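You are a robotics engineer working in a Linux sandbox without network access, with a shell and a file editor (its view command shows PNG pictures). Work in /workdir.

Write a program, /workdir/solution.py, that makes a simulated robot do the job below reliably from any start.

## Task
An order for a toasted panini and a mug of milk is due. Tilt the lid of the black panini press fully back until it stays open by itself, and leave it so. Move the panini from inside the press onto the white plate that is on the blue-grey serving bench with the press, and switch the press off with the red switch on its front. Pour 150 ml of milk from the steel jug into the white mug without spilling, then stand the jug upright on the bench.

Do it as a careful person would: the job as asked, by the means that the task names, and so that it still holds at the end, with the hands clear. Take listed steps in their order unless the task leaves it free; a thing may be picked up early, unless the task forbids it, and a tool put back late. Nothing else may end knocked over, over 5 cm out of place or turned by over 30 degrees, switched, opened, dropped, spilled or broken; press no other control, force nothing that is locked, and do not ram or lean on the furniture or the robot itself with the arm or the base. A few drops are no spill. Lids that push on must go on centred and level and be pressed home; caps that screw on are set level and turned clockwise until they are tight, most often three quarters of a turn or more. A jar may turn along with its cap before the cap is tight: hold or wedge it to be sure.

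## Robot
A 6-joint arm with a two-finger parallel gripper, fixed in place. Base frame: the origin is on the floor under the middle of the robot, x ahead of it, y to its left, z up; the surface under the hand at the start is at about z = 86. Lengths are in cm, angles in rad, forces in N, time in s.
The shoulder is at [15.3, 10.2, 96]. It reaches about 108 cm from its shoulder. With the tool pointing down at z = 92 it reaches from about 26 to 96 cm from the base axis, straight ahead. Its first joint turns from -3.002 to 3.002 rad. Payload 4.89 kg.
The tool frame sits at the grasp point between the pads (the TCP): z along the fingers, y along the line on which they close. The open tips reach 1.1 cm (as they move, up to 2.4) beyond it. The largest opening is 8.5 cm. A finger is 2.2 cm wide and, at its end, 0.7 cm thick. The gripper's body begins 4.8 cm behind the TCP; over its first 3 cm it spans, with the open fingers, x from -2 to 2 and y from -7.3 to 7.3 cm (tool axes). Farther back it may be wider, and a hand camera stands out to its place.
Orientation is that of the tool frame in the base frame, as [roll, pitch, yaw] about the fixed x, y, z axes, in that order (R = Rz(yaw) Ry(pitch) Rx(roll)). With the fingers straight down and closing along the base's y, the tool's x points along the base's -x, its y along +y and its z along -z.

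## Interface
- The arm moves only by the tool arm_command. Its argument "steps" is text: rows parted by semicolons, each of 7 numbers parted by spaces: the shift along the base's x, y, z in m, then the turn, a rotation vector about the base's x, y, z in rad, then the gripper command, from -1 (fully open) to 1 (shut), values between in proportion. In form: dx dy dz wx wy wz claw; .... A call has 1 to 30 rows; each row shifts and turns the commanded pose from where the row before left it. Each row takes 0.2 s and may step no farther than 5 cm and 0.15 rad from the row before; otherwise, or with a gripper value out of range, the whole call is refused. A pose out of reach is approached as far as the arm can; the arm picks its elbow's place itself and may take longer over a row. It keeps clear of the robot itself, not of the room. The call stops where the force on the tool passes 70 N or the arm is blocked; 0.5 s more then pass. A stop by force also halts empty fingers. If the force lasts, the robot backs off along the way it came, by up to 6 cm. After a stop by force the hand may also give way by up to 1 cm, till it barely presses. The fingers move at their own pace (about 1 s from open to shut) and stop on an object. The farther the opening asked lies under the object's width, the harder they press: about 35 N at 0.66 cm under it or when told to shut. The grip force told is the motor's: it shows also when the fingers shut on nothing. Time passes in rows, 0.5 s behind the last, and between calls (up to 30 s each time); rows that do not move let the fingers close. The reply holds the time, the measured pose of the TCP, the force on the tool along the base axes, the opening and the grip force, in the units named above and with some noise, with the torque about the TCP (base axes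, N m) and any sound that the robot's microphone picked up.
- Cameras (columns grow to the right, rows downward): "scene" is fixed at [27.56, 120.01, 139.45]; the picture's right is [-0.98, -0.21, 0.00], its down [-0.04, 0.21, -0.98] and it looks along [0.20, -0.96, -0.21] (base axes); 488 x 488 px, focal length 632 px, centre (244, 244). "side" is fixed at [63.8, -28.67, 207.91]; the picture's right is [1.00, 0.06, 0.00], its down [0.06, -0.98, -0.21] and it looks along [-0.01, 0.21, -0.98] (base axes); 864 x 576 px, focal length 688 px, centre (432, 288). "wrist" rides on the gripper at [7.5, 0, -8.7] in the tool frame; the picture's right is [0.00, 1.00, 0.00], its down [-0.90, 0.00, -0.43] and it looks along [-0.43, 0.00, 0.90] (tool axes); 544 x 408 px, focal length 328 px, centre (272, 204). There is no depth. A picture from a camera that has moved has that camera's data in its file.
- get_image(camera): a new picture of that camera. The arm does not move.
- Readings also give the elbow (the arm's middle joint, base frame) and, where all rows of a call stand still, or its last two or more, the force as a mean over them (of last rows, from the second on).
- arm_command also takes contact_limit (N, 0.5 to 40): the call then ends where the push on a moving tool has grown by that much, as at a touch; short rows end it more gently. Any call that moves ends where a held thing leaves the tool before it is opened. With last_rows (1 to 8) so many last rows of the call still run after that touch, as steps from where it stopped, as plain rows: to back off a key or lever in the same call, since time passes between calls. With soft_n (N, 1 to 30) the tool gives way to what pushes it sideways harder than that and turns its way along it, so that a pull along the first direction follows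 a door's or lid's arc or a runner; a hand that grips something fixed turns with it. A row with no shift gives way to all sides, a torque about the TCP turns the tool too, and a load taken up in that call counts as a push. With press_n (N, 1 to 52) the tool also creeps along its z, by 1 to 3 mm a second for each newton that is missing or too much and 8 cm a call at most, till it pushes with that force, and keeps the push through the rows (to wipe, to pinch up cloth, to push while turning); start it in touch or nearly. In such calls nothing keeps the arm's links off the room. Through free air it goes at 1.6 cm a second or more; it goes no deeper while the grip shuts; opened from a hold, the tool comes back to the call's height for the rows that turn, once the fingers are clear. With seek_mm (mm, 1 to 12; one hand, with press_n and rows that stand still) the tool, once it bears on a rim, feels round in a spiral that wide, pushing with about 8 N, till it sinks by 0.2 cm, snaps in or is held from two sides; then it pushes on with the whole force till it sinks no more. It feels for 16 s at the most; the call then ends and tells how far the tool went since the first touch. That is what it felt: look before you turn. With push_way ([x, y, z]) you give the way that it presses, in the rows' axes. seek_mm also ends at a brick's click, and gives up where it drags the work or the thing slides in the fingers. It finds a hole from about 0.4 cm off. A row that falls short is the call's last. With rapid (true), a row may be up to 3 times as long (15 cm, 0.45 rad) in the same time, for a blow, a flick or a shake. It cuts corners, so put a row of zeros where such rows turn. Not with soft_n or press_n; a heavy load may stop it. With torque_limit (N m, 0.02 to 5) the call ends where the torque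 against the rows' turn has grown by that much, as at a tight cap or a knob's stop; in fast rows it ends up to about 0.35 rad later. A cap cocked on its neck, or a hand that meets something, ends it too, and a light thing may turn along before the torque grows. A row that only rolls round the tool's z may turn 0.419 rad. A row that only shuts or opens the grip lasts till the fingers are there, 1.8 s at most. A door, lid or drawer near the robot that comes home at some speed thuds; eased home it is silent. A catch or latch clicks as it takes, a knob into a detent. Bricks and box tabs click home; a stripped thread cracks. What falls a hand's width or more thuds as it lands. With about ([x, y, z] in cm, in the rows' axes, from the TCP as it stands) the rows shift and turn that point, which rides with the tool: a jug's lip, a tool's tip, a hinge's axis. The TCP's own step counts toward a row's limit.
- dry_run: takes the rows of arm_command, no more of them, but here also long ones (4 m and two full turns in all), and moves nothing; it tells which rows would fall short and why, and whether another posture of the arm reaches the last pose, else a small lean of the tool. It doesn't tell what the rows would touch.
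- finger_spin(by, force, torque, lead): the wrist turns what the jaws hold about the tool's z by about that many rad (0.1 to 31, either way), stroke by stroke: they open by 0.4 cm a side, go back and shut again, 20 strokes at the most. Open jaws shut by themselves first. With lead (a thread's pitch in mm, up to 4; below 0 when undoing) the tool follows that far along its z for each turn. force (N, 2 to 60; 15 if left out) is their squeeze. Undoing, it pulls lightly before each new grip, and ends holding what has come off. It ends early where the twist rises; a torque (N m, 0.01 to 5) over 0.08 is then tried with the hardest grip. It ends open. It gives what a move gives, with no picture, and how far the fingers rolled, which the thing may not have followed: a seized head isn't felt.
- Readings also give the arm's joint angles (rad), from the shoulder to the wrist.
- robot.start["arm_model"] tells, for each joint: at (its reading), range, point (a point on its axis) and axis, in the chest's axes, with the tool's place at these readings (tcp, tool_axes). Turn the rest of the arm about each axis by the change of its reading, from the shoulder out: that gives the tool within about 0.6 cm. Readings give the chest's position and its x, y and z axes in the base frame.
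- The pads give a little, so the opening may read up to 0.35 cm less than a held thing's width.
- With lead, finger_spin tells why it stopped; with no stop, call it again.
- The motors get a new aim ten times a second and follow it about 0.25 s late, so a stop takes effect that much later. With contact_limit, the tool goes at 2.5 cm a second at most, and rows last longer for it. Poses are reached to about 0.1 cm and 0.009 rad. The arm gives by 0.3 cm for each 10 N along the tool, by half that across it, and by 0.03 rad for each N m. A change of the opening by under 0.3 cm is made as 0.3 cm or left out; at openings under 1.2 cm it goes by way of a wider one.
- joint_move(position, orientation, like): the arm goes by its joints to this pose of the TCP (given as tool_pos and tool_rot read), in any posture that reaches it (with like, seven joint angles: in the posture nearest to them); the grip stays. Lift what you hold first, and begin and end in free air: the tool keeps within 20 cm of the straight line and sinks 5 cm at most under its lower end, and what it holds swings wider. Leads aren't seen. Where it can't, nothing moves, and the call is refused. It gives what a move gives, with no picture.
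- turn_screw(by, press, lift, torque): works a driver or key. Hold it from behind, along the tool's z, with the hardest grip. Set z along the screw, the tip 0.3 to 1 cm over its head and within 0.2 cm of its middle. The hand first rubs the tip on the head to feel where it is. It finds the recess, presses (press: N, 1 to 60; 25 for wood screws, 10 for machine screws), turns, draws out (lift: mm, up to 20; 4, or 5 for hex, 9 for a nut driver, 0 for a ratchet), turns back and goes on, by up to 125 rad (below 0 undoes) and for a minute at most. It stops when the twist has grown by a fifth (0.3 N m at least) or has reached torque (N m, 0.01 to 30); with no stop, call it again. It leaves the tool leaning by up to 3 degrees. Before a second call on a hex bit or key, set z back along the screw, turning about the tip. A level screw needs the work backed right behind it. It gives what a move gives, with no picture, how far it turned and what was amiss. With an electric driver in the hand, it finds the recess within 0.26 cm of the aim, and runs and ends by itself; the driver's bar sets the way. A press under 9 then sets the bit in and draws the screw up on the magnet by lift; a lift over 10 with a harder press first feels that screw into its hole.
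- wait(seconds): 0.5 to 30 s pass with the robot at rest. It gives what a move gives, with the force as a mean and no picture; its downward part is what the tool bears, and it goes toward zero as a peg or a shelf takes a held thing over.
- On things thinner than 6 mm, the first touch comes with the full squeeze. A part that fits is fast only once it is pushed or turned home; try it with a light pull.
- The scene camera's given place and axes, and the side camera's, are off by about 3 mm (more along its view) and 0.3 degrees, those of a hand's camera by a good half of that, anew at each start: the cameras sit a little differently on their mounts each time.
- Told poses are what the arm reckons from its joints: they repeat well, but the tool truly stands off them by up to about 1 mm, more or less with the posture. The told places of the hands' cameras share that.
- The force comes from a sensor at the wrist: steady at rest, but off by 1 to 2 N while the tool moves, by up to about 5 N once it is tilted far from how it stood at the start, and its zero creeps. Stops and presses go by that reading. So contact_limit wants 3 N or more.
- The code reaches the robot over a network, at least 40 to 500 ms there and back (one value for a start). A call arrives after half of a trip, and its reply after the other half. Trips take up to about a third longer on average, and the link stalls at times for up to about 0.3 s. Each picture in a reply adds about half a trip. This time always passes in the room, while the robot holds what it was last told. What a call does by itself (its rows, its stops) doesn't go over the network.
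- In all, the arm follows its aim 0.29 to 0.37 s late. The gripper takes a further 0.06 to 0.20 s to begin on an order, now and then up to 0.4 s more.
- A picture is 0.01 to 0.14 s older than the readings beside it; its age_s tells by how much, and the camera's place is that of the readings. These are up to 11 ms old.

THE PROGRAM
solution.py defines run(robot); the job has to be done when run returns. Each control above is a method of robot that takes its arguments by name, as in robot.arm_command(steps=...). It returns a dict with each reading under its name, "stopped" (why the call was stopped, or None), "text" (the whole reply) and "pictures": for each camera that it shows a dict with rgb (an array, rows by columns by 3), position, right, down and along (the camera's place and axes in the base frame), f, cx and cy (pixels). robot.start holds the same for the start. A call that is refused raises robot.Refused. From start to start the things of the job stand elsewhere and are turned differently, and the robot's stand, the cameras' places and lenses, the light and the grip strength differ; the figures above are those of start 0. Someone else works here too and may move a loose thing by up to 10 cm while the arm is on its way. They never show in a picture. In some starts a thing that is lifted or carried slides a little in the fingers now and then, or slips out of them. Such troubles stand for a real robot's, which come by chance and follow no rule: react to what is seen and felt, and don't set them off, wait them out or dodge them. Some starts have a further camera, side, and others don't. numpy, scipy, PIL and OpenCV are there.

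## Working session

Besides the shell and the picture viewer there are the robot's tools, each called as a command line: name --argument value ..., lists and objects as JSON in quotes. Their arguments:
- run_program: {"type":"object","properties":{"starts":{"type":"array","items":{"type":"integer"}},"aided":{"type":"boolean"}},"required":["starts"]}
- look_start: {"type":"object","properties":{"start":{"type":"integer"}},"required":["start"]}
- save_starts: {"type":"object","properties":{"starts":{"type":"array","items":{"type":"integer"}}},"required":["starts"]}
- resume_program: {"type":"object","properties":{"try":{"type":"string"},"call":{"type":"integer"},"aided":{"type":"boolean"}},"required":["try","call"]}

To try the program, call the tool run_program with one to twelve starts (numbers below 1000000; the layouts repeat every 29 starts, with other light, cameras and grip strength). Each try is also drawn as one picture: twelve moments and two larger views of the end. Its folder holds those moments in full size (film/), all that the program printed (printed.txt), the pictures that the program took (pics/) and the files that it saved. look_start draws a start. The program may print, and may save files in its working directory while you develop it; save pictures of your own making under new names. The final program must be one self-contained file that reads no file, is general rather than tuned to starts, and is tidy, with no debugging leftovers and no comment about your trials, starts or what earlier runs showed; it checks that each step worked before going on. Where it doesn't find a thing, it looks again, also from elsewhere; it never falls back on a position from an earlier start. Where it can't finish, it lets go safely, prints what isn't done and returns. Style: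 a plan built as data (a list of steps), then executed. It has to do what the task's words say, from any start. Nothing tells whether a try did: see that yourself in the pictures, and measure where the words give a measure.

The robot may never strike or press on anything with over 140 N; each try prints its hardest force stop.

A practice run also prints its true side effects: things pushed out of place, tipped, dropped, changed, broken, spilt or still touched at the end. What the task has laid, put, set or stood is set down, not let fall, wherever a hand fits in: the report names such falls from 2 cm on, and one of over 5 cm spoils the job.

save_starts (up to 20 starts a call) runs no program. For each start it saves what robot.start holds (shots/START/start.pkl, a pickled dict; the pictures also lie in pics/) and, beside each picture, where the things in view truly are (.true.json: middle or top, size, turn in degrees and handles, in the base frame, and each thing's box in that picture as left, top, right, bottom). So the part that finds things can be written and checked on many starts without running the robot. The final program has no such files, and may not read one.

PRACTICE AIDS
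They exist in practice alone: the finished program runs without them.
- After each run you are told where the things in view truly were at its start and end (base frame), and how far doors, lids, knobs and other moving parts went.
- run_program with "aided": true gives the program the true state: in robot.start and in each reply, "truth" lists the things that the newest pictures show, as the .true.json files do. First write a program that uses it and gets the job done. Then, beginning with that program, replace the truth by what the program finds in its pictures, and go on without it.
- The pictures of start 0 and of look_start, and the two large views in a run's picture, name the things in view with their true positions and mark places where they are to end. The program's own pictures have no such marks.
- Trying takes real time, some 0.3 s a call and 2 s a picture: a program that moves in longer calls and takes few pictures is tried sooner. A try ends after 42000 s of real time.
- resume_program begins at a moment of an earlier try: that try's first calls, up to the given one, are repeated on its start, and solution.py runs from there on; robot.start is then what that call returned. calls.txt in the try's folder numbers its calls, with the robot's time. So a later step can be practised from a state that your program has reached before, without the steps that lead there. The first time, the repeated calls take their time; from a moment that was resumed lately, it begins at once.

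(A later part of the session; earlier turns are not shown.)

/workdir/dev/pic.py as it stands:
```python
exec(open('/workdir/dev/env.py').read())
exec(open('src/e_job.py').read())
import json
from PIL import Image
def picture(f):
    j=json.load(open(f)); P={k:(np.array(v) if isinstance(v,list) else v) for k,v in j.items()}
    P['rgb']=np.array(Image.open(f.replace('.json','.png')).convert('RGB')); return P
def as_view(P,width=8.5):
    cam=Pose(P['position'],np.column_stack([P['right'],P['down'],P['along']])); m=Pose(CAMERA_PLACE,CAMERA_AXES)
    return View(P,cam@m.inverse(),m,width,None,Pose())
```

```bash
cd /workdir && cat src/e_job.py
```

```text
# ---------------------------------------------------------------- the job

def ring_of_balls(radius, height, size, count=12):
    return [[*(radius * heading(angle))[:2], height, size] for angle in np.arange(count) * 2 * np.pi / count]


# Balls that cover the things that are carried, each in its own frame.
LOADS = {
    None: np.zeros((0, 4)),
    'panini': np.array([[x, y, PANINI_HEIGHT / 2, PANINI_HEIGHT / 2]
                        for x in np.linspace(-11.6, 11.6, 9) for y in (-1.4, 1.4)]),
    'jug': np.array(ring_of_balls(3.8, 0.5, 0.5) + ring_of_balls(3.4, 4.0, 0.7) + ring_of_balls(3.0, 8.0, 0.6)
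                    + [[-5.5, 0, 3.8, 0.9], [-7.2, 0, 5.5, 0.9], [-7.3, 0, 8.0, 0.9], [-5.5, 0, 9.0, 0.9]]),
}

# The tool in the jug's frame: the fingers straddle the body and the rim wedges
# between their links, so that the jug cannot swing.
JUG_GRIP = Pose(JUG_HELD_AT * UP, axes([np.sin(20 * DEG), 0, -np.cos(20 * DEG)], [1, 0, 0]))

# Camera places (x, y, height over the bench) for looking over the bench.
SURVEYS = (((47, -26, 47), (47, -1, 47), (47, 24, 47)),
           ((36, 36, 40), (56, 36, 40), (56, 12, 40), (36, 12, 40),
            (36, -12, 40), (56, -12, 40), (56, -36, 40), (36, -36, 40)))
# Shifts of the viewpoint when a thing does not show where it was.
AROUND = ((0, 0), (9, 0), (0, 9), (-9, 0), (0, -9))


def panini_grip(lean):
    """The tool in the panini's frame, leaned about its length; the lower finger stays just off the ground."""
    middle = Pose(PANINI_HEIGHT / 2 * UP, turn(x=lean))
    return middle @ Pose((0.45 + 3.4 * abs(np.sin(lean))) * UP, axes(-UP, [1, 0, 0]))


def turning_over(panini, roll, twist):
    """Tool poses that stand the panini on its -x end, twist it half round, and lay it back on the plate.

    It pivots between the fingertips, while its far end rests on the plate's rim and then on the bench."""
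    rests = (([-PLATE_RADIUS, 0, 0.2], 1.65), ([-PANINI_LENGTH / 2, 0, 0.2 - PLATE_HEIGHT], 1.0))

    def tool(rise, spin):
        tips = max((rest + turn(y=-rise) @ [PANINI_LENGTH / 2 - 5.1 - rest[0], 0, over] for rest, over in rests),
                   key=lambda point: point[2]) - 0.15 * np.sin(rise) * UP
        slant = np.interp(rise, [0, np.pi / 2], [50 * DEG, 0])
        return panini @ Pose(tips, turn(y=slant) @ axes(-UP, heading(roll + spin))) @ Pose([0, 0, -1.6])

    rises = np.linspace(0, np.pi / 2, 31)
    return ([tool(rise, 0) for rise in rises] + [tool(rises[-1], spin) for spin in np.linspace(0, twist, 25)]
            + [tool(rise, twist) for rise in rises[::-1]])


def carries(start, goal):
    """(cost, poses) of the ways on which the jug might be carried, cheapest first.

    A jug that hangs askew is righted at once or, as a second choice, along the way."""
    along = (goal.pos - start.pos) * [1, 1, 0]
    sideways = np.cross(UP, along) / max(np.linalg.norm(along), 1e-6)
    short = wrapped(goal.yaw - start.yaw)
    askew = standing(0, 0, start.yaw).step_to(start)[1] @ turn(z=start.yaw)
    options = product((2.0, 4.5, 7.0, 12.5), (0, 7, -7, 14, -14), (short, short - np.copysign(2 * np.pi, short)),
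                      (0, 1) if np.linalg.norm(askew) > 3 * DEG else (0,))

    def cost(option):
        height, bulge, spin, late = option
        return 1.5 * height + abs(bulge) / 4 + max(0.0, -bulge * sideways[0]) / 2 + 2 * abs(spin) + 4 * late

    for option in sorted(options, key=cost):
        height, bulge, spin, late = option
        count = int(max(np.hypot(np.linalg.norm(along), 2.4 * bulge) / 1.6, abs(spin) / 0.07)) + 4
        shares = np.linspace(0, 1, count + 1)
        way = []
        for share in shares - np.sin(2 * np.pi * shares) / (4 * np.pi):
            x, y, _ = start.pos + share * along + bulge * np.sin(np.pi * share) * sideways
            tilt = late * (1 - share) * askew
            base = standing(x, y, start.yaw + share * spin, height + JUG_RADIUS * np.sin(np.linalg.norm(tilt)))
            way.append(base @ Pose(rot=turn(*tilt)))
        yield cost(option), line(start, way[0], 1.2) + way[1:] + line(way[-1], goal, 1.2)


class Job:
    """What is known of the scene, and the steps that change it."""

    def __init__(self, robot):
        self.robot = robot
        self.arm = Arm(robot)
        self.mount = Pose(CAMERA_PLACE, CAMERA_AXES)
        self.things = {}
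        self.lid_up = False
        self.held = None
        self.grasp = Pose()
        self.alarms = []  # the places at which a close look did not bear out that a thing was there
        self.cheese = None  # the side of the panini on which its cheese showed in the press
        self.upside_down = False
        self.failed_lifts = 0
        self.switch_force = 14.0
        self.edge = self.sides = None  # how far the bench is known to reach: its least x, and its range of y
        self.pour = None
        self.first_seat = self.seat = None  # where the jug showed in the hand when it was taken, and last
        self.seat_width = None
        self.spare = None  # how much milk is to stay in the jug
        self.in_mug, self.gauged, self.poured_in_full = 0.0, True, False

    # -- getting about

    def blocks(self, without=()):
        """Obstacles on the bench."""
        known = {name: pose for name, pose in self.things.items() if name != self.held and name not in without}
        found = []
        if 'press' in known:
            press = known['press']
            lid = block(press, (3.5, 0), 5, 15, 0, 38) if self.lid_up else block(press, (-15, 0), 15.5, 15, 0, 16)
            found += [block(press, (-11.7, 0), 13.2, 15, 0, 7), lid]
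            if 'utensils' not in without:
                found += [block(press, (-10, 0), 35, 80, 0, 3.3)]
        if 'plate' in known:
            found += [block(known['plate'], (0, 0), 0, 0, PLATE_RADIUS, PLATE_HEIGHT)]
        if 'panini' in known:
            top = known['panini'].pos[2] - BENCH + PANINI_HEIGHT
            found += [block(known['panini'], (0, 0), PANINI_LENGTH / 2 - 2, PANINI_WIDTH / 2 - 2, 2, top)]
        if 'mug' in known:
            found += [block(known['mug'], (0, 0), 0, 0, MUG_RADIUS, MUG_HEIGHT),
                      block(known['mug'], (MUG_HANDLE - 2.7, 0), 2, 0, 0.8, MUG_HEIGHT - 1)]
        if 'jug' in known:
            found += [block(known['jug'], (0, 0), 0, 0, JUG_RADIUS, JUG_HEIGHT),
                      block(known['jug'], (2.8 - JUG_HANDLE, 0), 2, 0, 0.8, JUG_HEIGHT - 1)]
        return found

    def load(self):
        return placed(self.grasp, LOADS[self.held])

    def holding_at(self, pose):
        """The tool pose that puts the held thing at a pose."""
        return pose @ self.grasp.inverse()

    def travel(self, goal):
        pace = (2.5, 0.09) if self.held else (4.5, 0.135)
        way = self.arm.route(goal, self.blocks(), self.load(), *pace)
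        if way is None:
            raise Trouble('there is no free way to %s' % np.round(goal.pos))
        self.arm.follow(way)

    def hand_is_empty(self):
        return self.arm.squeeze < 0.9 or self.arm.width < FULL_OPENING / 2

    def check_held(self):
        if self.hand_is_empty():
            raise Trouble('the %s slipped from the fingers' % self.held)

    def release(self):
        """Let go of what is held where it is, and draw the hand up."""
        pose = self.arm.pose @ self.grasp
        height = support_height(pose, self.things) if self.held == 'panini' else 0.0
        self.things[self.held] = standing(*pose.pos[:2], pose.yaw, height)
        self.held, self.grasp, self.pour = None, Pose(), None
        self.arm.grip(FULL_OPENING)
        self.arm.move(self.arm.pose.raised(2), step=0.7)
        self.arm.move(within_reach(self.arm.pose.raised(7)), step=2.5)

    # -- looking

    def look(self):
        picture = self.robot.get_image(camera='wrist')['pictures']['wrist']
        return View(picture, self.arm.pose, self.mount, self.arm.width, self.held, self.grasp)

    def look_from(self, poses):
        """A view from the first of these poses that the arm can take, or None."""
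        for pose in poses:
            if path_clearance([pose], self.blocks(), self.load()) > 1.5:
                self.travel(pose)
                return self.look()
        return None

    def look_down(self, x, y, height):
        return self.look_from([camera_pose(np.array([x, y, BENCH + height]), [x, y, BENCH])])

    def align_camera(self):
        """Correct the camera's place on the hand by where the open fingers show against the bench."""
        views = [self.look_down(33.0, y, 36) for y in (-12, 0, 12)]
        offsets = [offset for offset in map(finger_offset, filter(None, views)) if offset is not None]
        if offsets:
            self.mount = self.mount.shifted(-np.median(offsets, axis=0))

    def viewpoints(self, name, place):
        """Tool poses, best first, from which a thing at this place shows well."""
        if name == 'press':
            return [camera_pose(place + [-back, 0, height], place + [-22, 0, 6])
                    for back, height in ((38, 42), (42, 40), (46, 38))]
        if name == 'panini':
            yaw = self.things['panini'].yaw
            return [camera_pose(place + 6 * heading(yaw + flip) + [-back, 0, 29], place, -heading(yaw + flip))
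                    for back in (0, 5, 10, 15) for flip in self.by_ease(yaw, place)]
        if self.held:
            rot = turn(z=(self.arm.pose @ self.grasp).yaw)
            offsets = [[-11, 0, 13.5]] if self.held == 'jug' else [[0, 8, 13], [0, -8, 13]]
            poses = [self.holding_at(Pose(place + rot @ offset, rot)) for offset in offsets]
            return sorted(poses, key=self.arm.pose.distance)
        height = 40 if name == 'plate' else 30
        return [camera_pose(place + [back, 0, height], place + [1.5, 0, 6]) for back in (0, 4, -4)]

    def by_ease(self, yaw, place):
        """The two ways round (0, pi) of a hand along this yaw, the less twisted first."""
        inward = np.arctan2(-place[1], ARM_ROOT[0] - place[0])
        return sorted((0.0, np.pi), key=lambda flip: abs(wrapped(yaw + flip - inward - 0.2)))

    def spot(self, name, view, reach):
        """Look for a thing in one view, within reach of its last place; keeps and returns what is found."""
        found = FINDERS[name]([view], self.things[name], reach, self.things)
        if found is not None:
            self.things[name] = found
        return found

    def heeds_alarm(self, place):
        """Whether to doubt that a thing is at a place; not after it was twice found there in spite of the doubt."""
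        self.alarms.append(place)
        return sum(place.distance(other) < 1.0 for other in self.alarms) <= 2

    def has_moved(self, name, view, reach, slack):
        """Whether a close look shows that a thing is no longer where it was located."""
        known = self.things[name]
        seen = self.spot(name, view, reach)
        if seen is not None and seen.distance(known) < slack:
            return False
        if self.heeds_alarm(known):
            return True
        self.things[name] = known
        return False

    def locate(self, name):
        """Find a thing anew from close by: where it was, else around there, else anywhere."""
        missed = 0
        for _ in range(12):
            if name not in self.things:
                seek = self.seek_panini if name == 'panini' else self.survey
                seek()
            last = self.things[name]
            view = self.look_from(self.viewpoints(name, last.pos + [*AROUND[missed], 0]))
            found = view and self.spot(name, view, 14.0)
            if found and (self.held or not missed) and found.distance(last) < 1.5:
                return found
            missed = 0 if found else missed + 1
            if missed == len(AROUND):
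                if self.held:
                    break
                del self.things[name]
                missed = 0
        raise Trouble('the %s was not found' % name)

    def survey(self):
        """Look over the bench until the press, the plate, the mug and the jug are known."""
        if self.arm.pose.pos[2] < BENCH + 30:
            self.arm.move(self.arm.pose.raised(min(15.0, BENCH + 30 - self.arm.pose.pos[2])))
        self.arm.opening = 0.0
        for places, far_end in zip(SURVEYS, (standing(105, -5), standing(95, -15))):
            if self.arm.pose.pos[1] > 0:
                places = places[::-1]
            views = list(filter(None, [self.look_down(*place) for place in places]))
            for name in ('plate', 'mug', 'jug'):
                if name not in self.things:
                    self.note(name, FINDERS[name](views, standing(45, 0), 55.0, self.things))
            if 'press' not in self.things:
                view = self.look_from(self.viewpoints('press', far_end.pos))
                self.note('press', view and find_press([view], far_end, 20.0, self.things))
            missing = [name for name in ('press', 'plate', 'mug', 'jug') if name not in self.things]
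            if not missing:
                self.arm.opening = FULL_OPENING
                return
        raise Trouble('not found: ' + ', '.join(missing))

    def find_things(self):
        self.survey()
        # The bench reaches at least as far as the feet of the things that stand on it.
        xs, ys, _ = np.transpose([self.things[name].pos for name in ('plate', 'mug', 'jug')])
        self.edge, self.sides = min(xs - [PLATE_FOOT, MUG_RADIUS, JUG_RADIUS]), (min(ys), max(ys))

    def note(self, name, pose):
        if pose is not None:
            self.things[name] = pose

    # -- the lid

    def at_bar(self, angle, pitch):
        """Tool pose with the lid's bar between the fingers, the hand pitched down by `pitch`."""
        press = self.things['press']
        along = np.clip(press.inverse()(ARM_ROOT)[1], -4, 4)
        place = HINGE + [-BAR_REACH * np.cos(angle), along, BAR_REACH * np.sin(angle)]
        return press @ Pose(place, axes([np.cos(pitch), 0, -np.sin(pitch)], [0, -1, 0]))

    def lid_arc(self):
        """Tool poses that lead the bar up and over, flattening the hand as its reach runs out."""
        poses, pitch = [], 45 * DEG
        for degrees in [*range(17, 60, 3), *np.arange(60, 100.1, 1.25)]:
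            pitch = min(pitch, np.interp(degrees, [60, 78, 88, 100], [45, 40, 35, 22]) * DEG)
            while pitch > 10 * DEG and reachable(self.at_bar(degrees * DEG, pitch)) is None:
                pitch -= DEG
            if pitch <= 10 * DEG:
                break
            poses.append(self.at_bar(degrees * DEG, pitch))
        return poses

    def open_lid(self):
        self.arm.opening = 0.0
        self.locate('press')
        start, arc = self.at_bar(BAR_SHUT, 45 * DEG), self.lid_arc()
        self.arm.opening = 4.6
        self.travel(start @ Pose([0, 0, -9]))
        self.arm.move(start @ Pose([0, 0, -4.5]))
        if self.arm.feel(start, 8):
            self.arm.move(start @ Pose([0, 0, -9]))
            raise Trouble("the fingers did not get round the lid's bar")
< truncated lines 309-470 >
...    self.turn_panini_over()
            return
        if self.held != 'panini':
            self.locate('plate')
            self.take_panini()
        self.put_panini()

    def panini_is_served(self):
        """Whether the panini lies on the middle of the plate, and has not rolled over in a fall."""
        panini, view = self.locate('panini'), self.look()
        if panini.distance(self.spot('plate', view, 14.0) or self.locate('plate')) > 3.5:
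            return False
        self.upside_down = bool(cheese_side(view, panini) * self.cheese < 0)
        return not self.upside_down

    # -- the switch

    def see_switch(self):
        """The rocker's pose, and whether the lamp beside it is lit."""
        press = self.things['press']
        for back, side in ((14, 0), (19, 0), (14, -5), (14, 5)):
            view = self.look_from([camera_pose(press(LAMP + [-back, side, 24]), press(LAMP + [-1, side, 0]))])
            rocker, lit = find_switch(view, press) if view else (None, False)
            if rocker:
                return rocker, lit
        raise Trouble('the switch was not found')

    def switch_off(self):
        rocker, lit = self.see_switch()
        if not lit:
            return
        rot = axes([np.sin(22 * DEG), 0, -np.cos(22 * DEG)], [-1, 0, 0])
        tip = rot @ [-1.1, 0, 2.4]
        before, pressed = (rocker @ Pose([x, 0, 0.6] - tip, rot) for x in (-2.0, 0.9))
        self.arm.opening = 0.0
        self.travel(before.raised(12))
        self.arm.move(before.raised(2), step=3)
        self.arm.move(before, step=1)
        self.arm.feel(pressed, self.switch_force, step=0.15)
        self.switch_force = min(1.45 * self.switch_force, 40.0)
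        self.arm.move(before, step=1)
        self.arm.move(before.raised(12), step=3)
        self.arm.opening = FULL_OPENING

    def press_is_off(self):
        return not self.see_switch()[1]

    # -- the jug

    def measure(self, vessel, least, most):
        """Millilitres in the standing jug or mug, from slanted looks at its inner wall."""
        pose = self.locate(vessel)
        mouth = pose.pos + INSIDE[vessel][0, -1] * UP
        poses = [camera_pose(mouth - 8.5 * heading(way) + 13.6 * UP, mouth - 1.5 * UP, heading(way))
                 for way in np.arctan2(pose.pos[1], pose.pos[0]) + np.array([-145, -55, 35, 125]) * DEG]
        views = [self.look_from([pose]) for pose in poses]
        amount = milk_in(vessel, [view for view in views if view], pose, least, most)
        if amount is None:
            raise Trouble('the level in the %s could not be seen' % vessel)
        return amount

    def take_jug(self):
        jug = self.things['jug']
        # The body is round, so the hand may sit a little askew where its last joint needs that.
        for skew in (0, 4, -4, 8, -8, 12, -12):
            offset = Pose(rot=turn(z=skew * DEG)) @ JUG_GRIP
            if path_clearance([(jug @ offset).raised(h) for h in (8, 4, 0)], self.blocks(['jug'])) > 0.3:
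                break
        else:
            raise Trouble('the jug stands where the hand cannot take it')
        self.arm.opening = FULL_OPENING
        self.travel((jug @ offset).raised(8))
        if self.has_moved('jug', self.look(), 3.0, 0.8):
            raise Trouble('the jug has moved')
        jug = self.things['jug'] = Pose(self.things['jug'].pos, jug.rot)
        grip = jug @ offset
        self.arm.move(grip.raised(6), step=2)
        touched = self.arm.feel(grip.raised(1), 3, step=0.5) or self.arm.feel(grip.raised(-0.7), 3, step=0.25)
        settled = touched and self.arm.pose.pos[2] < grip.pos[2] + 0.15
        if not settled or seated_jug(self.look(), self.arm.pose.inverse() @ jug) is None:
            self.arm.move(grip.raised(8), step=2)
            raise Trouble('the fingers did not settle round the jug')
        self.arm.grip(0.0)
        self.arm.wait(0.5)
        self.held, self.grasp = 'jug', self.arm.pose.inverse() @ jug
        self.first_seat = self.seat = None if self.hand_is_empty() else seated_jug(self.look(), self.grasp)
        self.seat_width = self.arm.width
        if self.seat is None:
            self.release()
            raise Trouble('the jug does not sit in the hand as it should')
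        self.arm.move(self.arm.pose.raised(2.2), step=0.6)

    def jug_has_slid(self, view):
        """Whether the jug has shifted in the fingers; if so, the grasp is corrected."""
        self.check_held()
        seat = loose_jug(view, self.first_seat)
        if seat is None:
            return True
        # The jug tapers, so a true slide along it also shows in the opening.
        slack = 0.35 if abs(self.arm.width - self.seat_width) > 0.05 else 0.7
        shift = self.seat.inverse()(seat(JUG_LIP)) - JUG_LIP
        if abs(shift[0]) < 0.22 and np.linalg.norm(shift) < slack:
            return False
        self.grasp = seat @ self.seat.inverse() @ self.grasp
        self.seat, self.seat_width = seat, self.arm.width
        return True

    def plan_carry(self, goal, budget=np.inf):
        """Cost and tool poses of the best free way for the jug to a pose."""
        start, blocks, load = self.arm.pose @ self.grasp, self.blocks(), self.load()
        ends = [path_clearance([self.holding_at(pose)], blocks, load) for pose in (start, goal)]
        wanted = min(2.0, *ends) - 0.4
        for cost, way in carries(start, goal):
            if cost >= budget:
                break
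            poses = [self.holding_at(pose) for pose in way]
            if path_clearance(poses[::2] + poses[-1:], blocks, load) >= wanted > -np.inf:
                return cost, poses
        return np.inf, None

    def edge_cost(self, place):
        """What it costs to have the jug nearer to the bench's edge than its own width."""
        return 3 * max(0.0, self.edge + 2 * JUG_RADIUS - place.pos[0])

    def plan_pour(self, ready, last):
        """The best way to pour up to the tilt `last`, and the tool poses that lead to its start."""
        mug, blocks, load = self.things['mug'], self.blocks(), self.load()
        toward = np.arctan2(*(mug.pos - (self.arm.pose @ self.grasp).pos)[1::-1])
        best = (np.inf, None)
        for aside, lift in product(sorted(np.arange(-180, 180, 5) * DEG, key=abs), (2.0, 4.5, 7.0)):
            pour = Pour(mug, toward + aside, lift, ready)
            handle = abs(wrapped(pour.direction + np.pi - mug.yaw))
            cost = 1.5 * lift + 2 * abs(aside) + self.edge_cost(pour.jug_at(0)) + 20 * max(0.0, 1.2 - handle)
            if cost >= best[0]:
                continue
            poses = [self.holding_at(pour.jug_at(tilt)) for tilt in np.linspace(0, last, 16)]
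            if path_clearance(poses, blocks, load) < 0.4:
                continue
            cost += 4 * max(0.0, 2.5 - path_clearance(poses, self.blocks(['mug']), load))
            more, way = self.plan_carry(pour.jug_at(0), best[0] - cost)
            if cost + more < best[0]:
                best = (cost + more, (pour, way))
        if best[1] is None:
            raise Trouble('there is no free way to pour into the mug')
        return best[1]

    def mug_is_in_place(self):
        """With the jug beside or over the mug, see that both are where they should be."""
        view = self.look()
        if self.jug_has_slid(view):
            raise Trouble('the jug has slid in the fingers')
        return not self.has_moved('mug', view, 3.0, 0.8)

    def tilt_jug(self, goal, rate):
        """Tilt the jug along the planned pour, by `rate` for each row, as far as the arm can follow."""
        rot = (self.arm.pose @ self.grasp).rot
        now = np.arctan2(rot[:, 2] @ heading(self.pour.direction), rot[2, 2])
        tilts = np.linspace(now, goal, int(abs(goal - now) / rate) + 2)[1:]
        ways = [[self.holding_at(self.pour.jug_at(tilt).raised(lift)) for tilt in tilts]
                for lift in ((0,) if goal > now else (0, 1, 2, 4, 6, 8))]
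        ways = [list(takewhile(lambda pose: reachable(pose) is not None, way)) for way in ways]
        # On the way back after a slide, the hand may need more height to clear the mug.
        self.arm.follow(max(ways, key=lambda way: min(0.2, path_clearance(way, self.blocks(), self.load()))), step=1.2)

    def bring_jug_over_mug(self, ready, last):
        """Bring the lip over the mug with no milk running yet, following the mug if that has been moved."""
        for _ in range(4):
            pour, way = self.plan_pour(ready, last)
            self.arm.follow(way)
            if self.mug_is_in_place():
                self.pour = pour._replace(mug=self.things['mug'])
                self.tilt_jug(ready, 2.5 * DEG)
                if self.mug_is_in_place():
                    return
                self.right_jug()
            self.locate('mug')
        raise Trouble('the mug did not stay where it was seen')

    def right_jug(self):
        """Tilt the jug back from a pour until it is upright."""
        if self.jug_has_slid(self.look()):
            self.poured_in_full = False
        if (self.arm.pose @ self.grasp).rot[2, 2] < np.cos(self.pour.ready + 2 * DEG):
            self.tilt_jug(self.pour.ready, 1.5 * DEG)
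            if self.jug_has_slid(self.look()):
                self.poured_in_full = False
        self.tilt_jug(0.0, 3 * DEG)
        self.pour = None

    def places_for_jug(self):
        """Free places on the bench from which the jug could be taken again, the handiest first."""
        now, blocks = self.arm.pose @ self.grasp, self.blocks()
        xs, ys = self.edge + JUG_RADIUS + np.arange(0, 29, 2.2), now.pos[1] + np.arange(-44, 45, 4)
        places = [standing(x, y, now.yaw + spin) for x, y in product(xs, ys) if self.sides[0] <= y <= self.sides[1]
                  for spin in np.arange(-150, 181, 30) * DEG]
        places.sort(key=lambda place: (place.distance(now) + 6 * abs(wrapped(place.yaw - now.yaw))
                                       + self.edge_cost(place)))
        for place in places:
            if clearance(placed(place, LOADS['jug']), blocks) > 3.0:
                if path_clearance([(place @ JUG_GRIP).raised(h) for h in (8, 0)], blocks) > 1.0:
                    yield place

    def way_to_stand_jug(self):
        """A place that the hand can get the jug to, at worst the one it came from, and the way there."""
        blocks = self.blocks(['utensils'])
        places = (place for place in self.places_for_jug()
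                  if path_clearance([self.holding_at(place.raised(h)) for h in (8, 0)], blocks) > 0.2)
        for place in chain(islice(places, 20), [self.things['jug']]):
            way = self.plan_carry(place.raised(2.2))[1]
            if way is not None:
                return place, way
        raise Trouble('there is no free place for the jug')

    def stand_jug(self):
        if self.held != 'jug':
            return
        if self.pour:
            self.right_jug()
        self.jug_has_slid(self.look())
        place, way = self.way_to_stand_jug()
        self.arm.follow(way)
        if self.jug_has_slid(self.look()):
            self.arm.move(self.holding_at(place.raised(2)), step=1, swing_step=0.04)
        for depth in (0.8, 1.6):
            if self.arm.feel(self.holding_at(place.raised(-depth)), 4, step=0.25):
                break
        self.release()

    def jug_stands(self):
        return self.held is None and self.locate('jug') is not None

    def pour_milk(self):
        """Tilt the jug until it keeps only the milk that is to spare."""
        if self.milk_is_poured():
            return
        if self.spare is None:
            self.spare = self.measure('jug', MILK_ML - 20, 330.0) - MILK_ML
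        self.locate('mug')
        self.locate('jug')
        brink = tilt_that_leaves(self.spare + MILK_ML - self.in_mug) - 10 * DEG
        ready, last = min(brink, 48 * DEG), tilt_that_leaves(self.spare)
        self.take_jug()
        self.bring_jug_over_mug(ready, last + 2 * DEG)
        self.gauged = False
        if brink > ready + 3 * DEG:
            self.tilt_jug(brink, 2 * DEG)
        self.tilt_jug(last, DEG)
        self.arm.wait(3)
        self.poured_in_full = True
        self.stand_jug()

    def milk_is_poured(self):
        self.stand_jug()
        if not self.gauged:
            self.in_mug, self.gauged = self.measure('mug', self.in_mug - 5, MILK_ML + 40), True
            if self.poured_in_full:
                # The jug held less than it seemed to.
                self.spare -= np.clip(MILK_ML - self.in_mug, 0.0, 5.0)
            self.poured_in_full = False
        return self.in_mug > MILK_ML - MILK_SHORTFALL

    # -- ending and starting over

    def recover(self):
        """After trouble, draw back from what has slipped, and stand the jug down to take it anew."""
        if self.held:
            self.arm.wait(1.5)
            if self.hand_is_empty():
                self.release()
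            self.stand_jug()

    def let_go(self):
        """Lower whatever is still held until it rests, and let go of it."""
        if self.held:
            if self.pour:
                self.right_jug()
            height = (self.arm.pose @ self.grasp).pos[2] - BENCH
            self.arm.feel(self.arm.pose.raised(-height - 1), 4, step=0.5)
            self.release()
        self.withdraw()

    def withdraw(self):
        self.travel(camera_pose(np.array([46.0, 0.0, BENCH + 45]), [46.0, 0.0, BENCH]))


Step = namedtuple('Step', 'what act check tries')

PLAN = [
    Step('align the camera', Job.align_camera, None, 2),
    Step('find the things on the bench', Job.find_things, None, 2),
    Step('tilt the lid fully back', Job.open_lid, Job.lid_is_open, 3),
    Step('move the panini onto the plate', Job.serve_panini, Job.panini_is_served, 12),
    Step('switch the press off', Job.switch_off, Job.press_is_off, 4),
    Step('pour the milk into the mug', Job.pour_milk, Job.milk_is_poured, 14),
    Step('stand the jug on the bench', Job.stand_jug, Job.jug_stands, 2),
    Step('take the hand clear', Job.withdraw, None, 2),
]


def succeeds(job, what, *actions):
    """Run the actions in turn; tells whether they all ran without trouble and no check failed."""
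    try:
        return all(action(job) in (None, True) for action in actions if action)
    except (Trouble, job.robot.Refused) as trouble:
        print('%s: %s' % (what, trouble))
        return False


def attempt(job, step):
    """Do a step until its check passes; tells whether it did."""
    for _ in range(step.tries):
        if succeeds(job, step.what, step.act, step.check):
            return True
        succeeds(job, 'recover', Job.recover)
    return False


def run(robot):
    job = Job(robot)
    for index, step in enumerate(PLAN):
        if not attempt(job, step):
            succeeds(job, 'let go', Job.let_go)
            print('NOT DONE: ' + '; '.join(later.what for later in PLAN[index:]))
            return
        print('done: ' + step.what)
    print('The mug holds about %.0f ml.' % job.in_mug)
```

```bash
cd /workdir && sed -n 305,475p src/e_job.py
```

```text
        self.arm.move(start @ Pose([0, 0, -4.5]))
        if self.arm.feel(start, 8):
            self.arm.move(start @ Pose([0, 0, -9]))
            raise Trouble("the fingers did not get round the lid's bar")
        # The bar rides loosely between the fingers; a firm grip would drag the press.
        self.arm.grip(2 * BAR_RADIUS + 0.7)
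        if self.arm.send(self.arm.steps_through(arc)):
            reached = int(np.argmin([np.linalg.norm(pose.pos - self.arm.pose.pos) for pose in arc]))
            self.arm.follow(arc[reached::-1] + [start, start @ Pose([0, 0, -9])])
            raise Trouble('the lid stuck on its way up')
        self.arm.wait(1)
        self.arm.move(arc[-1] @ Pose([0, 0, -8]), step=2)
        self.lid_up = True
        self.arm.opening = FULL_OPENING

    def lid_is_open(self):
        press = self.things['press']
        for back in (40, 45):
            view = self.look_from([camera_pose(press([-back, 0, 40]), press([-6, 0, 12]))])
            if view and (lid_angle(view, press) or 0.0) > 92 * DEG:
                return True
        self.lid_up = False
        return False

    # -- the panini

    def seek_panini(self):
        """Look for the panini on the grill, and from there along the way to the plate."""
        grill = self.things['press'] @ Pose(GRILL_MIDDLE, turn(z=np.pi / 2))
        for place in [grill] + line(grill, Pose(self.things['plate'].pos, grill.rot), step=14):
            self.things['panini'] = place
            view = self.look_from(self.viewpoints('panini', place.pos))
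            if view and self.spot('panini', view, 14.0):
                return
        del self.things['panini']
        raise Trouble('the panini was not found')

    def size_up_panini(self):
        """Locate the panini; off the grill, also see how high it rests."""
        panini = self.locate('panini')
        if self.cheese is None:
            self.cheese = cheese_side(self.look(), panini)
        if support_height(panini, self.things) < GRILL_MIDDLE[2]:
            views = [self.look_from(self.viewpoints('panini', panini([0, side, 0]))) for side in (8, -8)]
            self.note('panini', fallen_panini(views, panini) if all(views) else None)
        return self.things['panini']

    def way_to_panini(self):
        """The tool pose that gets at the panini most squarely, with its lean and its distance from the middle."""
        panini, blocks = self.things['panini'], self.blocks(['panini', 'plate', 'utensils'])
        options = product((0, 6, -6, 11, -11, 16, -16, 21, -21, 25, -25), (0, 4, -4, 7, -7, 10, -10))
        for degrees, along in sorted(options, key=lambda option: abs(option[0]) + 3 * abs(option[1])):
            for flip in self.by_ease(panini.yaw, panini.pos):
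                grip = panini @ Pose([along, 0, 0], turn(z=flip)) @ panini_grip(degrees * DEG)
                if path_clearance([grip.raised(h) for h in (3.3, 0)], blocks) > -1:
                    return grip, abs(degrees * DEG), abs(along)
        raise Trouble('the panini lies where the hand cannot take it')

    def straddle_panini(self):
        """Bring the open fingers down on both sides of the panini; returns its pose, and how askew the hand is."""
        self.arm.opening = FULL_OPENING
        panini = self.size_up_panini()
        grip, lean, along = self.way_to_panini()
        self.travel(within_reach(grip.raised(8)))
        if self.has_moved('panini', self.look(), 6.0, 2.0):
            raise Trouble('the panini has moved')
        self.arm.move(grip.raised(3.3))
        blocked = not lies_at(self.look(), panini) and self.heeds_alarm(panini)
        if blocked or (self.arm.feel(grip, 3, step=0.35) and self.arm.pose.pos[2] > grip.pos[2] + 1):
            self.arm.move(within_reach(grip.raised(8)))
            raise Trouble('the way down to the panini is not free')
        return panini, lean, along

    def drag_panini(self, shift):
        """With the fingers loosely round the panini, slide it along as far as it goes easily, and draw the hand up."""
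        start = self.arm.pose
        self.arm.grip(PANINI_WIDTH + 0.1)
        self.arm.feel(start.shifted(shift), 6, step=0.4)
        self.things['panini'] = self.things['panini'].shifted(self.arm.pose.pos - start.pos)
        self.arm.grip(FULL_OPENING)
        self.arm.move(within_reach(self.arm.pose.raised(8)), step=2)

    def take_panini(self):
        press = self.things['press']
        panini, lean, along = self.straddle_panini()
        # Close to the lid or to the press's front the hand holds badly, so the panini is first drawn forward.
        for _ in range(5):
            on_grill = support_height(panini, self.things) == GRILL_MIDDLE[2]
            too_far = press.inverse()(panini.pos)[0] - (GRILL_MIDDLE[0] if on_grill else CLEAR_OF_FRONT)
            if too_far < 1 or (lean < 8 * DEG and along == 0):
                break
            self.drag_panini(-min(too_far, 5.0) * press.rot[:, 0])
            panini, lean, along = self.straddle_panini()
        force = np.interp(self.failed_lifts, [1, 4], [4.2, 16.0])
        self.squeeze_gently(PANINI_WIDTH * np.cos(lean) + 0.5 * PANINI_HEIGHT * np.sin(lean), force)
        self.held, self.grasp = 'panini', self.arm.pose.inverse() @ panini
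        self.failed_lifts += 1
        self.arm.move(within_reach(self.arm.pose.raised(3)), step=0.8)
        self.check_held()
        self.failed_lifts = 0

    def squeeze_gently(self, width, force=4.2):
        """Close on the panini just enough to hold it; one that has rolled on its side is much narrower."""
        for opening in width + 0.85 - np.geomspace(1, 3.8, 45):
            self.arm.grip(opening + 0.6)
            self.arm.grip(opening)
            self.arm.wait(0.5)
            if self.arm.squeeze > force:
                return
        raise Trouble('the fingers did not find the panini')

    def on_plate(self):
        """The panini's pose on the plate that leaves the most room and needs the least turn."""
        plate, now = self.things['plate'], (self.arm.pose @ self.grasp).yaw
        others = self.blocks(['plate', 'press'])

        def merit(pose):
            if reachable(self.holding_at(pose)) is None or reachable(self.holding_at(pose.raised(12))) is None:
                return -np.inf
            room = path_clearance([self.holding_at(pose)], others, self.load())
            spare = clearance(placed(pose, LOADS['panini']), self.blocks(['plate']))
            return min(room, 3) * 4 + min(spare, 12) - 2 * abs(wrapped(pose.yaw - now))

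        return max((Pose(plate.pos + PLATE_WELL * UP, turn(z=now + k * 15 * DEG)) for k in range(-8, 9)), key=merit)

    def put_panini(self):
        for _ in range(4):
            goal = self.holding_at(self.on_plate())
            self.travel(goal.raised(11))
            self.check_held()
            self.locate('plate')
            if self.holding_at(self.on_plate()).distance(goal) > 1.5:
                continue
            goal = self.holding_at(self.on_plate())
            self.arm.move(goal.raised(3), step=2)
            self.check_held()
            if not self.has_moved('plate', self.look(), 4.0, 1.0):
                break
            self.arm.move(goal.raised(11), step=2)
        else:
            raise Trouble('the plate did not stay where it was seen')
        for _ in range(3):
            if not self.arm.feel(goal.raised(-1.2), 3) or self.arm.pose.pos[2] < goal.pos[2] + 0.5:
                break
        self.release()

    def turn_panini_over(self):
        self.upside_down = False
        panini, blocks = self.locate('panini'), self.blocks(['panini', 'plate'])
        ways = [turning_over(panini @ Pose(rot=turn(z=end)), roll, twist)
                for end, roll, twist in product((0, np.pi), (0, np.pi), (np.pi, -np.pi))]
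        way = best_of([(way, path_clearance(way, blocks)) for way in ways], 0.0)
        if way is None:
            raise Trouble('there is no room to turn the panini over')
        self.travel(way[0].raised(10))
        self.arm.move(way[0].raised(3.3))
        self.arm.feel(way[0], 4, step=0.35)
        self.squeeze_gently(PANINI_WIDTH - 0.15, force=5.2)
        if not self.arm.send(self.arm.steps_through(way[1:-2])):
            self.arm.feel(way[-1], 4)
        self.arm.grip(FULL_OPENING)
        self.arm.move(self.arm.pose.raised(10), step=2)

    def serve_panini(self):
        if self.upside_down:
            self.turn_panini_over()
            return
        if self.held != 'panini':
            self.locate('plate')
            self.take_panini()
        self.put_panini()
```

```bash
cd /workdir && cat dev/t_pan.py && cat src/a_head.py
```

```text
exec(open('/workdir/dev/pic.py').read())
new=find_panini
src=open('dev/d_vision_v3.py').read(); g=dict(globals()); exec(src[src.index('def support_height('):src.index('def lies_at(')],g); old=g['find_panini']
import multiprocessing as mp
pre=sorted({os.path.basename(r)[:3] for r in glob.glob('runs/0*') if os.path.exists(r+'/log.pkl')})
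def work(r):
    out=[]
    for i,l in enumerate(load(r)):
        if not re.search('locate:panini|seek_panini|^take_panini|^straddle',l['tag']) or l['held'] or 'things' not in l or 'panini' not in l['things']: continue
        th={k:Pose(*v) for k,v in l['things'].items()}
        if 'press' not in th or 'plate' not in th or l['p'][2]-th['panini'].pos[2]<9: continue
        v=view(l); t0=time.time(); n=new([v],th['panini'],14.,th); dt=time.time()-t0; o=old([v],th['panini'],14.,th)
        T=true_pose('panini',l['truth'])
        out.append((f'{r}:{i}',l['tag'][:22],o and np.r_[o.pos,o.yaw/DEG],n and np.r_[n.pos,n.yaw/DEG],T and np.r_[T.pos,T.yaw/DEG],dt))
    return out
R=[r for r in runs(*pre) if int(r[:3])>=20]
with mp.Pool(os.cpu_count()) as p: res=sum(p.map(work,R),[])
print(len(res),'views; time',np.mean([r[-1] for r in res]))
same=0
for name,tag,o,n,T,dt in res:
    if (o is None and n is None) or (o is not None and n is not None and np.linalg.norm((o-n)[:3])<0.5): same+=1; continue
    print(name,tag,*[None if x is None else x.round(1) for x in (o,n,T)])
print('same',same)
"""Serve a toasted panini and a mug of milk.

Lengths are in cm and angles in rad. Places are in the robot's base frame unless
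a comment names another one. Everything is located with the wrist camera.
"""
from collections import namedtuple
from itertools import chain, islice, product, takewhile

import cv2
import numpy as np
from scipy.ndimage import gaussian_filter1d
from scipy.spatial.transform import Rotation

MILK_ML = 150.0
MILK_SHORTFALL = 8.0  # a pour that is short by more than this is topped up

BENCH = 86.0
UP = np.array([0.0, 0.0, 1.0])
DEG = np.pi / 180

# The gripper, and the wrist camera in the tool frame (axes: right, down, along).
FULL_OPENING = 8.5
CAMERA_PLACE = np.array([7.5, 0.0, -8.72])
CAMERA_AXES = np.array([[0.0, -0.9026, -0.4304], [1.0, 0.0, 0.0], [0.0, -0.4304, 0.9026]])

# The press in its own frame: origin on the bench under the hinge, x to its back.
HINGE = np.array([0.0, 0.0, 7.1])
BAR_REACH, BAR_RADIUS = 30.1, 1.1
BAR_SHUT = 14.2 * DEG
GRILL_MIDDLE, GRILL_HALVES = np.array([-15.3, 0.0, 5.8]), (9.3, 14.0)
CLEAR_OF_FRONT = -31.5  # the x at which a panini on the bench leaves room for a finger behind it
SWITCH = np.array([-25.4, -11.0, 2.7])
LAMP = np.array([-24.85, -8.5, 2.7])

PANINI_LENGTH, PANINI_WIDTH, PANINI_HEIGHT = 26.8, 6.3, 3.7
PLATE_RADIUS, PLATE_FOOT, PLATE_HEIGHT, PLATE_WELL = 10.0, 7.0, 2.0, 1.8

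# The mug in its own frame: origin under its axis, x to its handle.
MUG_RADIUS, MUG_BORE, MUG_HEIGHT, MUG_HANDLE = 3.9, 3.5, 9.5, 7.7

# The jug in its own frame: origin under its axis, x to its spout.
JUG_RADIUS, JUG_HEIGHT, JUG_HANDLE = 4.3, 11.0, 8.15
JUG_LIP = np.array([4.3, 0.0, JUG_HEIGHT])
JUG_HELD_AT = 7.0


class Trouble(Exception):
    """A step did not go as it should."""


def best_of(choices, least):
    """The best of some (choice, score) pairs if it scores more than `least`, else None."""
    choice, score = max(choices, key=lambda item: item[1], default=(None, -np.inf))
    return choice if score > least else None


# ---------------------------------------------------------------- geometry

def unit(vector):
    vector = np.asarray(vector, float)
    return vector / np.linalg.norm(vector)


def turn(x=0.0, y=0.0, z=0.0):
    """Rotation matrix of a rotation vector."""
    return Rotation.from_rotvec([x, y, z]).as_matrix()


def wrapped(angle):
    return (angle + np.pi) % (2 * np.pi) - np.pi


def heading(yaw):
    return np.array([np.cos(yaw), np.sin(yaw), 0.0])


def axes(z, x):
    """Rotation matrix with the given z axis and an x axis as near to x as can be."""
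    z = unit(z)
    x = unit(np.asarray(x, float) - z * np.dot(x, z))
    return np.column_stack([x, np.cross(z, x), z])


class Pose:
    """A rigid placement; `a @ b` chains two, and calling one moves points."""

    def __init__(self, pos=(0.0, 0.0, 0.0), rot=np.eye(3)):
        self.pos, self.rot = np.array(pos, float), np.array(rot, float)

    def __call__(self, points):
        return np.asarray(points, float) @ self.rot.T + self.pos

    def __matmul__(self, other):
        return Pose(self(other.pos), self.rot @ other.rot)

    def inverse(self):
        return Pose(-self.pos @ self.rot, self.rot.T)

    def shifted(self, shift):
        return Pose(self.pos + shift, self.rot)

    def raised(self, height):
        return self.shifted(height * UP)

    def step_to(self, other):
        """Shift and rotation vector that lead to the other pose."""
        return other.pos - self.pos, Rotation.from_matrix(other.rot @ self.rot.T).as_rotvec()

    def distance(self, other):
        """Distance along the bench."""
        return float(np.hypot(*(other.pos - self.pos)[:2]))

    @property
    def yaw(self):
        return float(np.arctan2(self.rot[1, 0], self.rot[0, 0]))


def standing(x, y, yaw=0.0, height=0.0):
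    return Pose([x, y, BENCH + height], turn(z=yaw))


def line(start, end, step=4.0, swing=0.12):
    """Poses along the straight way from start (left out) to end."""
    shift, rotvec = start.step_to(end)
    count = int(max(1, np.ceil(np.linalg.norm(shift) / step), np.ceil(np.linalg.norm(rotvec) / swing)))
    return [Pose(start.pos + shift * k, turn(*(rotvec * k)) @ start.rot)
            for k in np.arange(1, count + 1) / count]


def camera_pose(place, target, down=(1.0, 0.0, 0.0)):
    """Tool pose that puts the wrist camera at a place, looking at a target."""
    frame = axes(np.subtract(target, place), down)
    rot = np.column_stack([-frame[:, 1], frame[:, 0], frame[:, 2]]) @ CAMERA_AXES.T
    return Pose(place - rot @ CAMERA_PLACE, rot)
```

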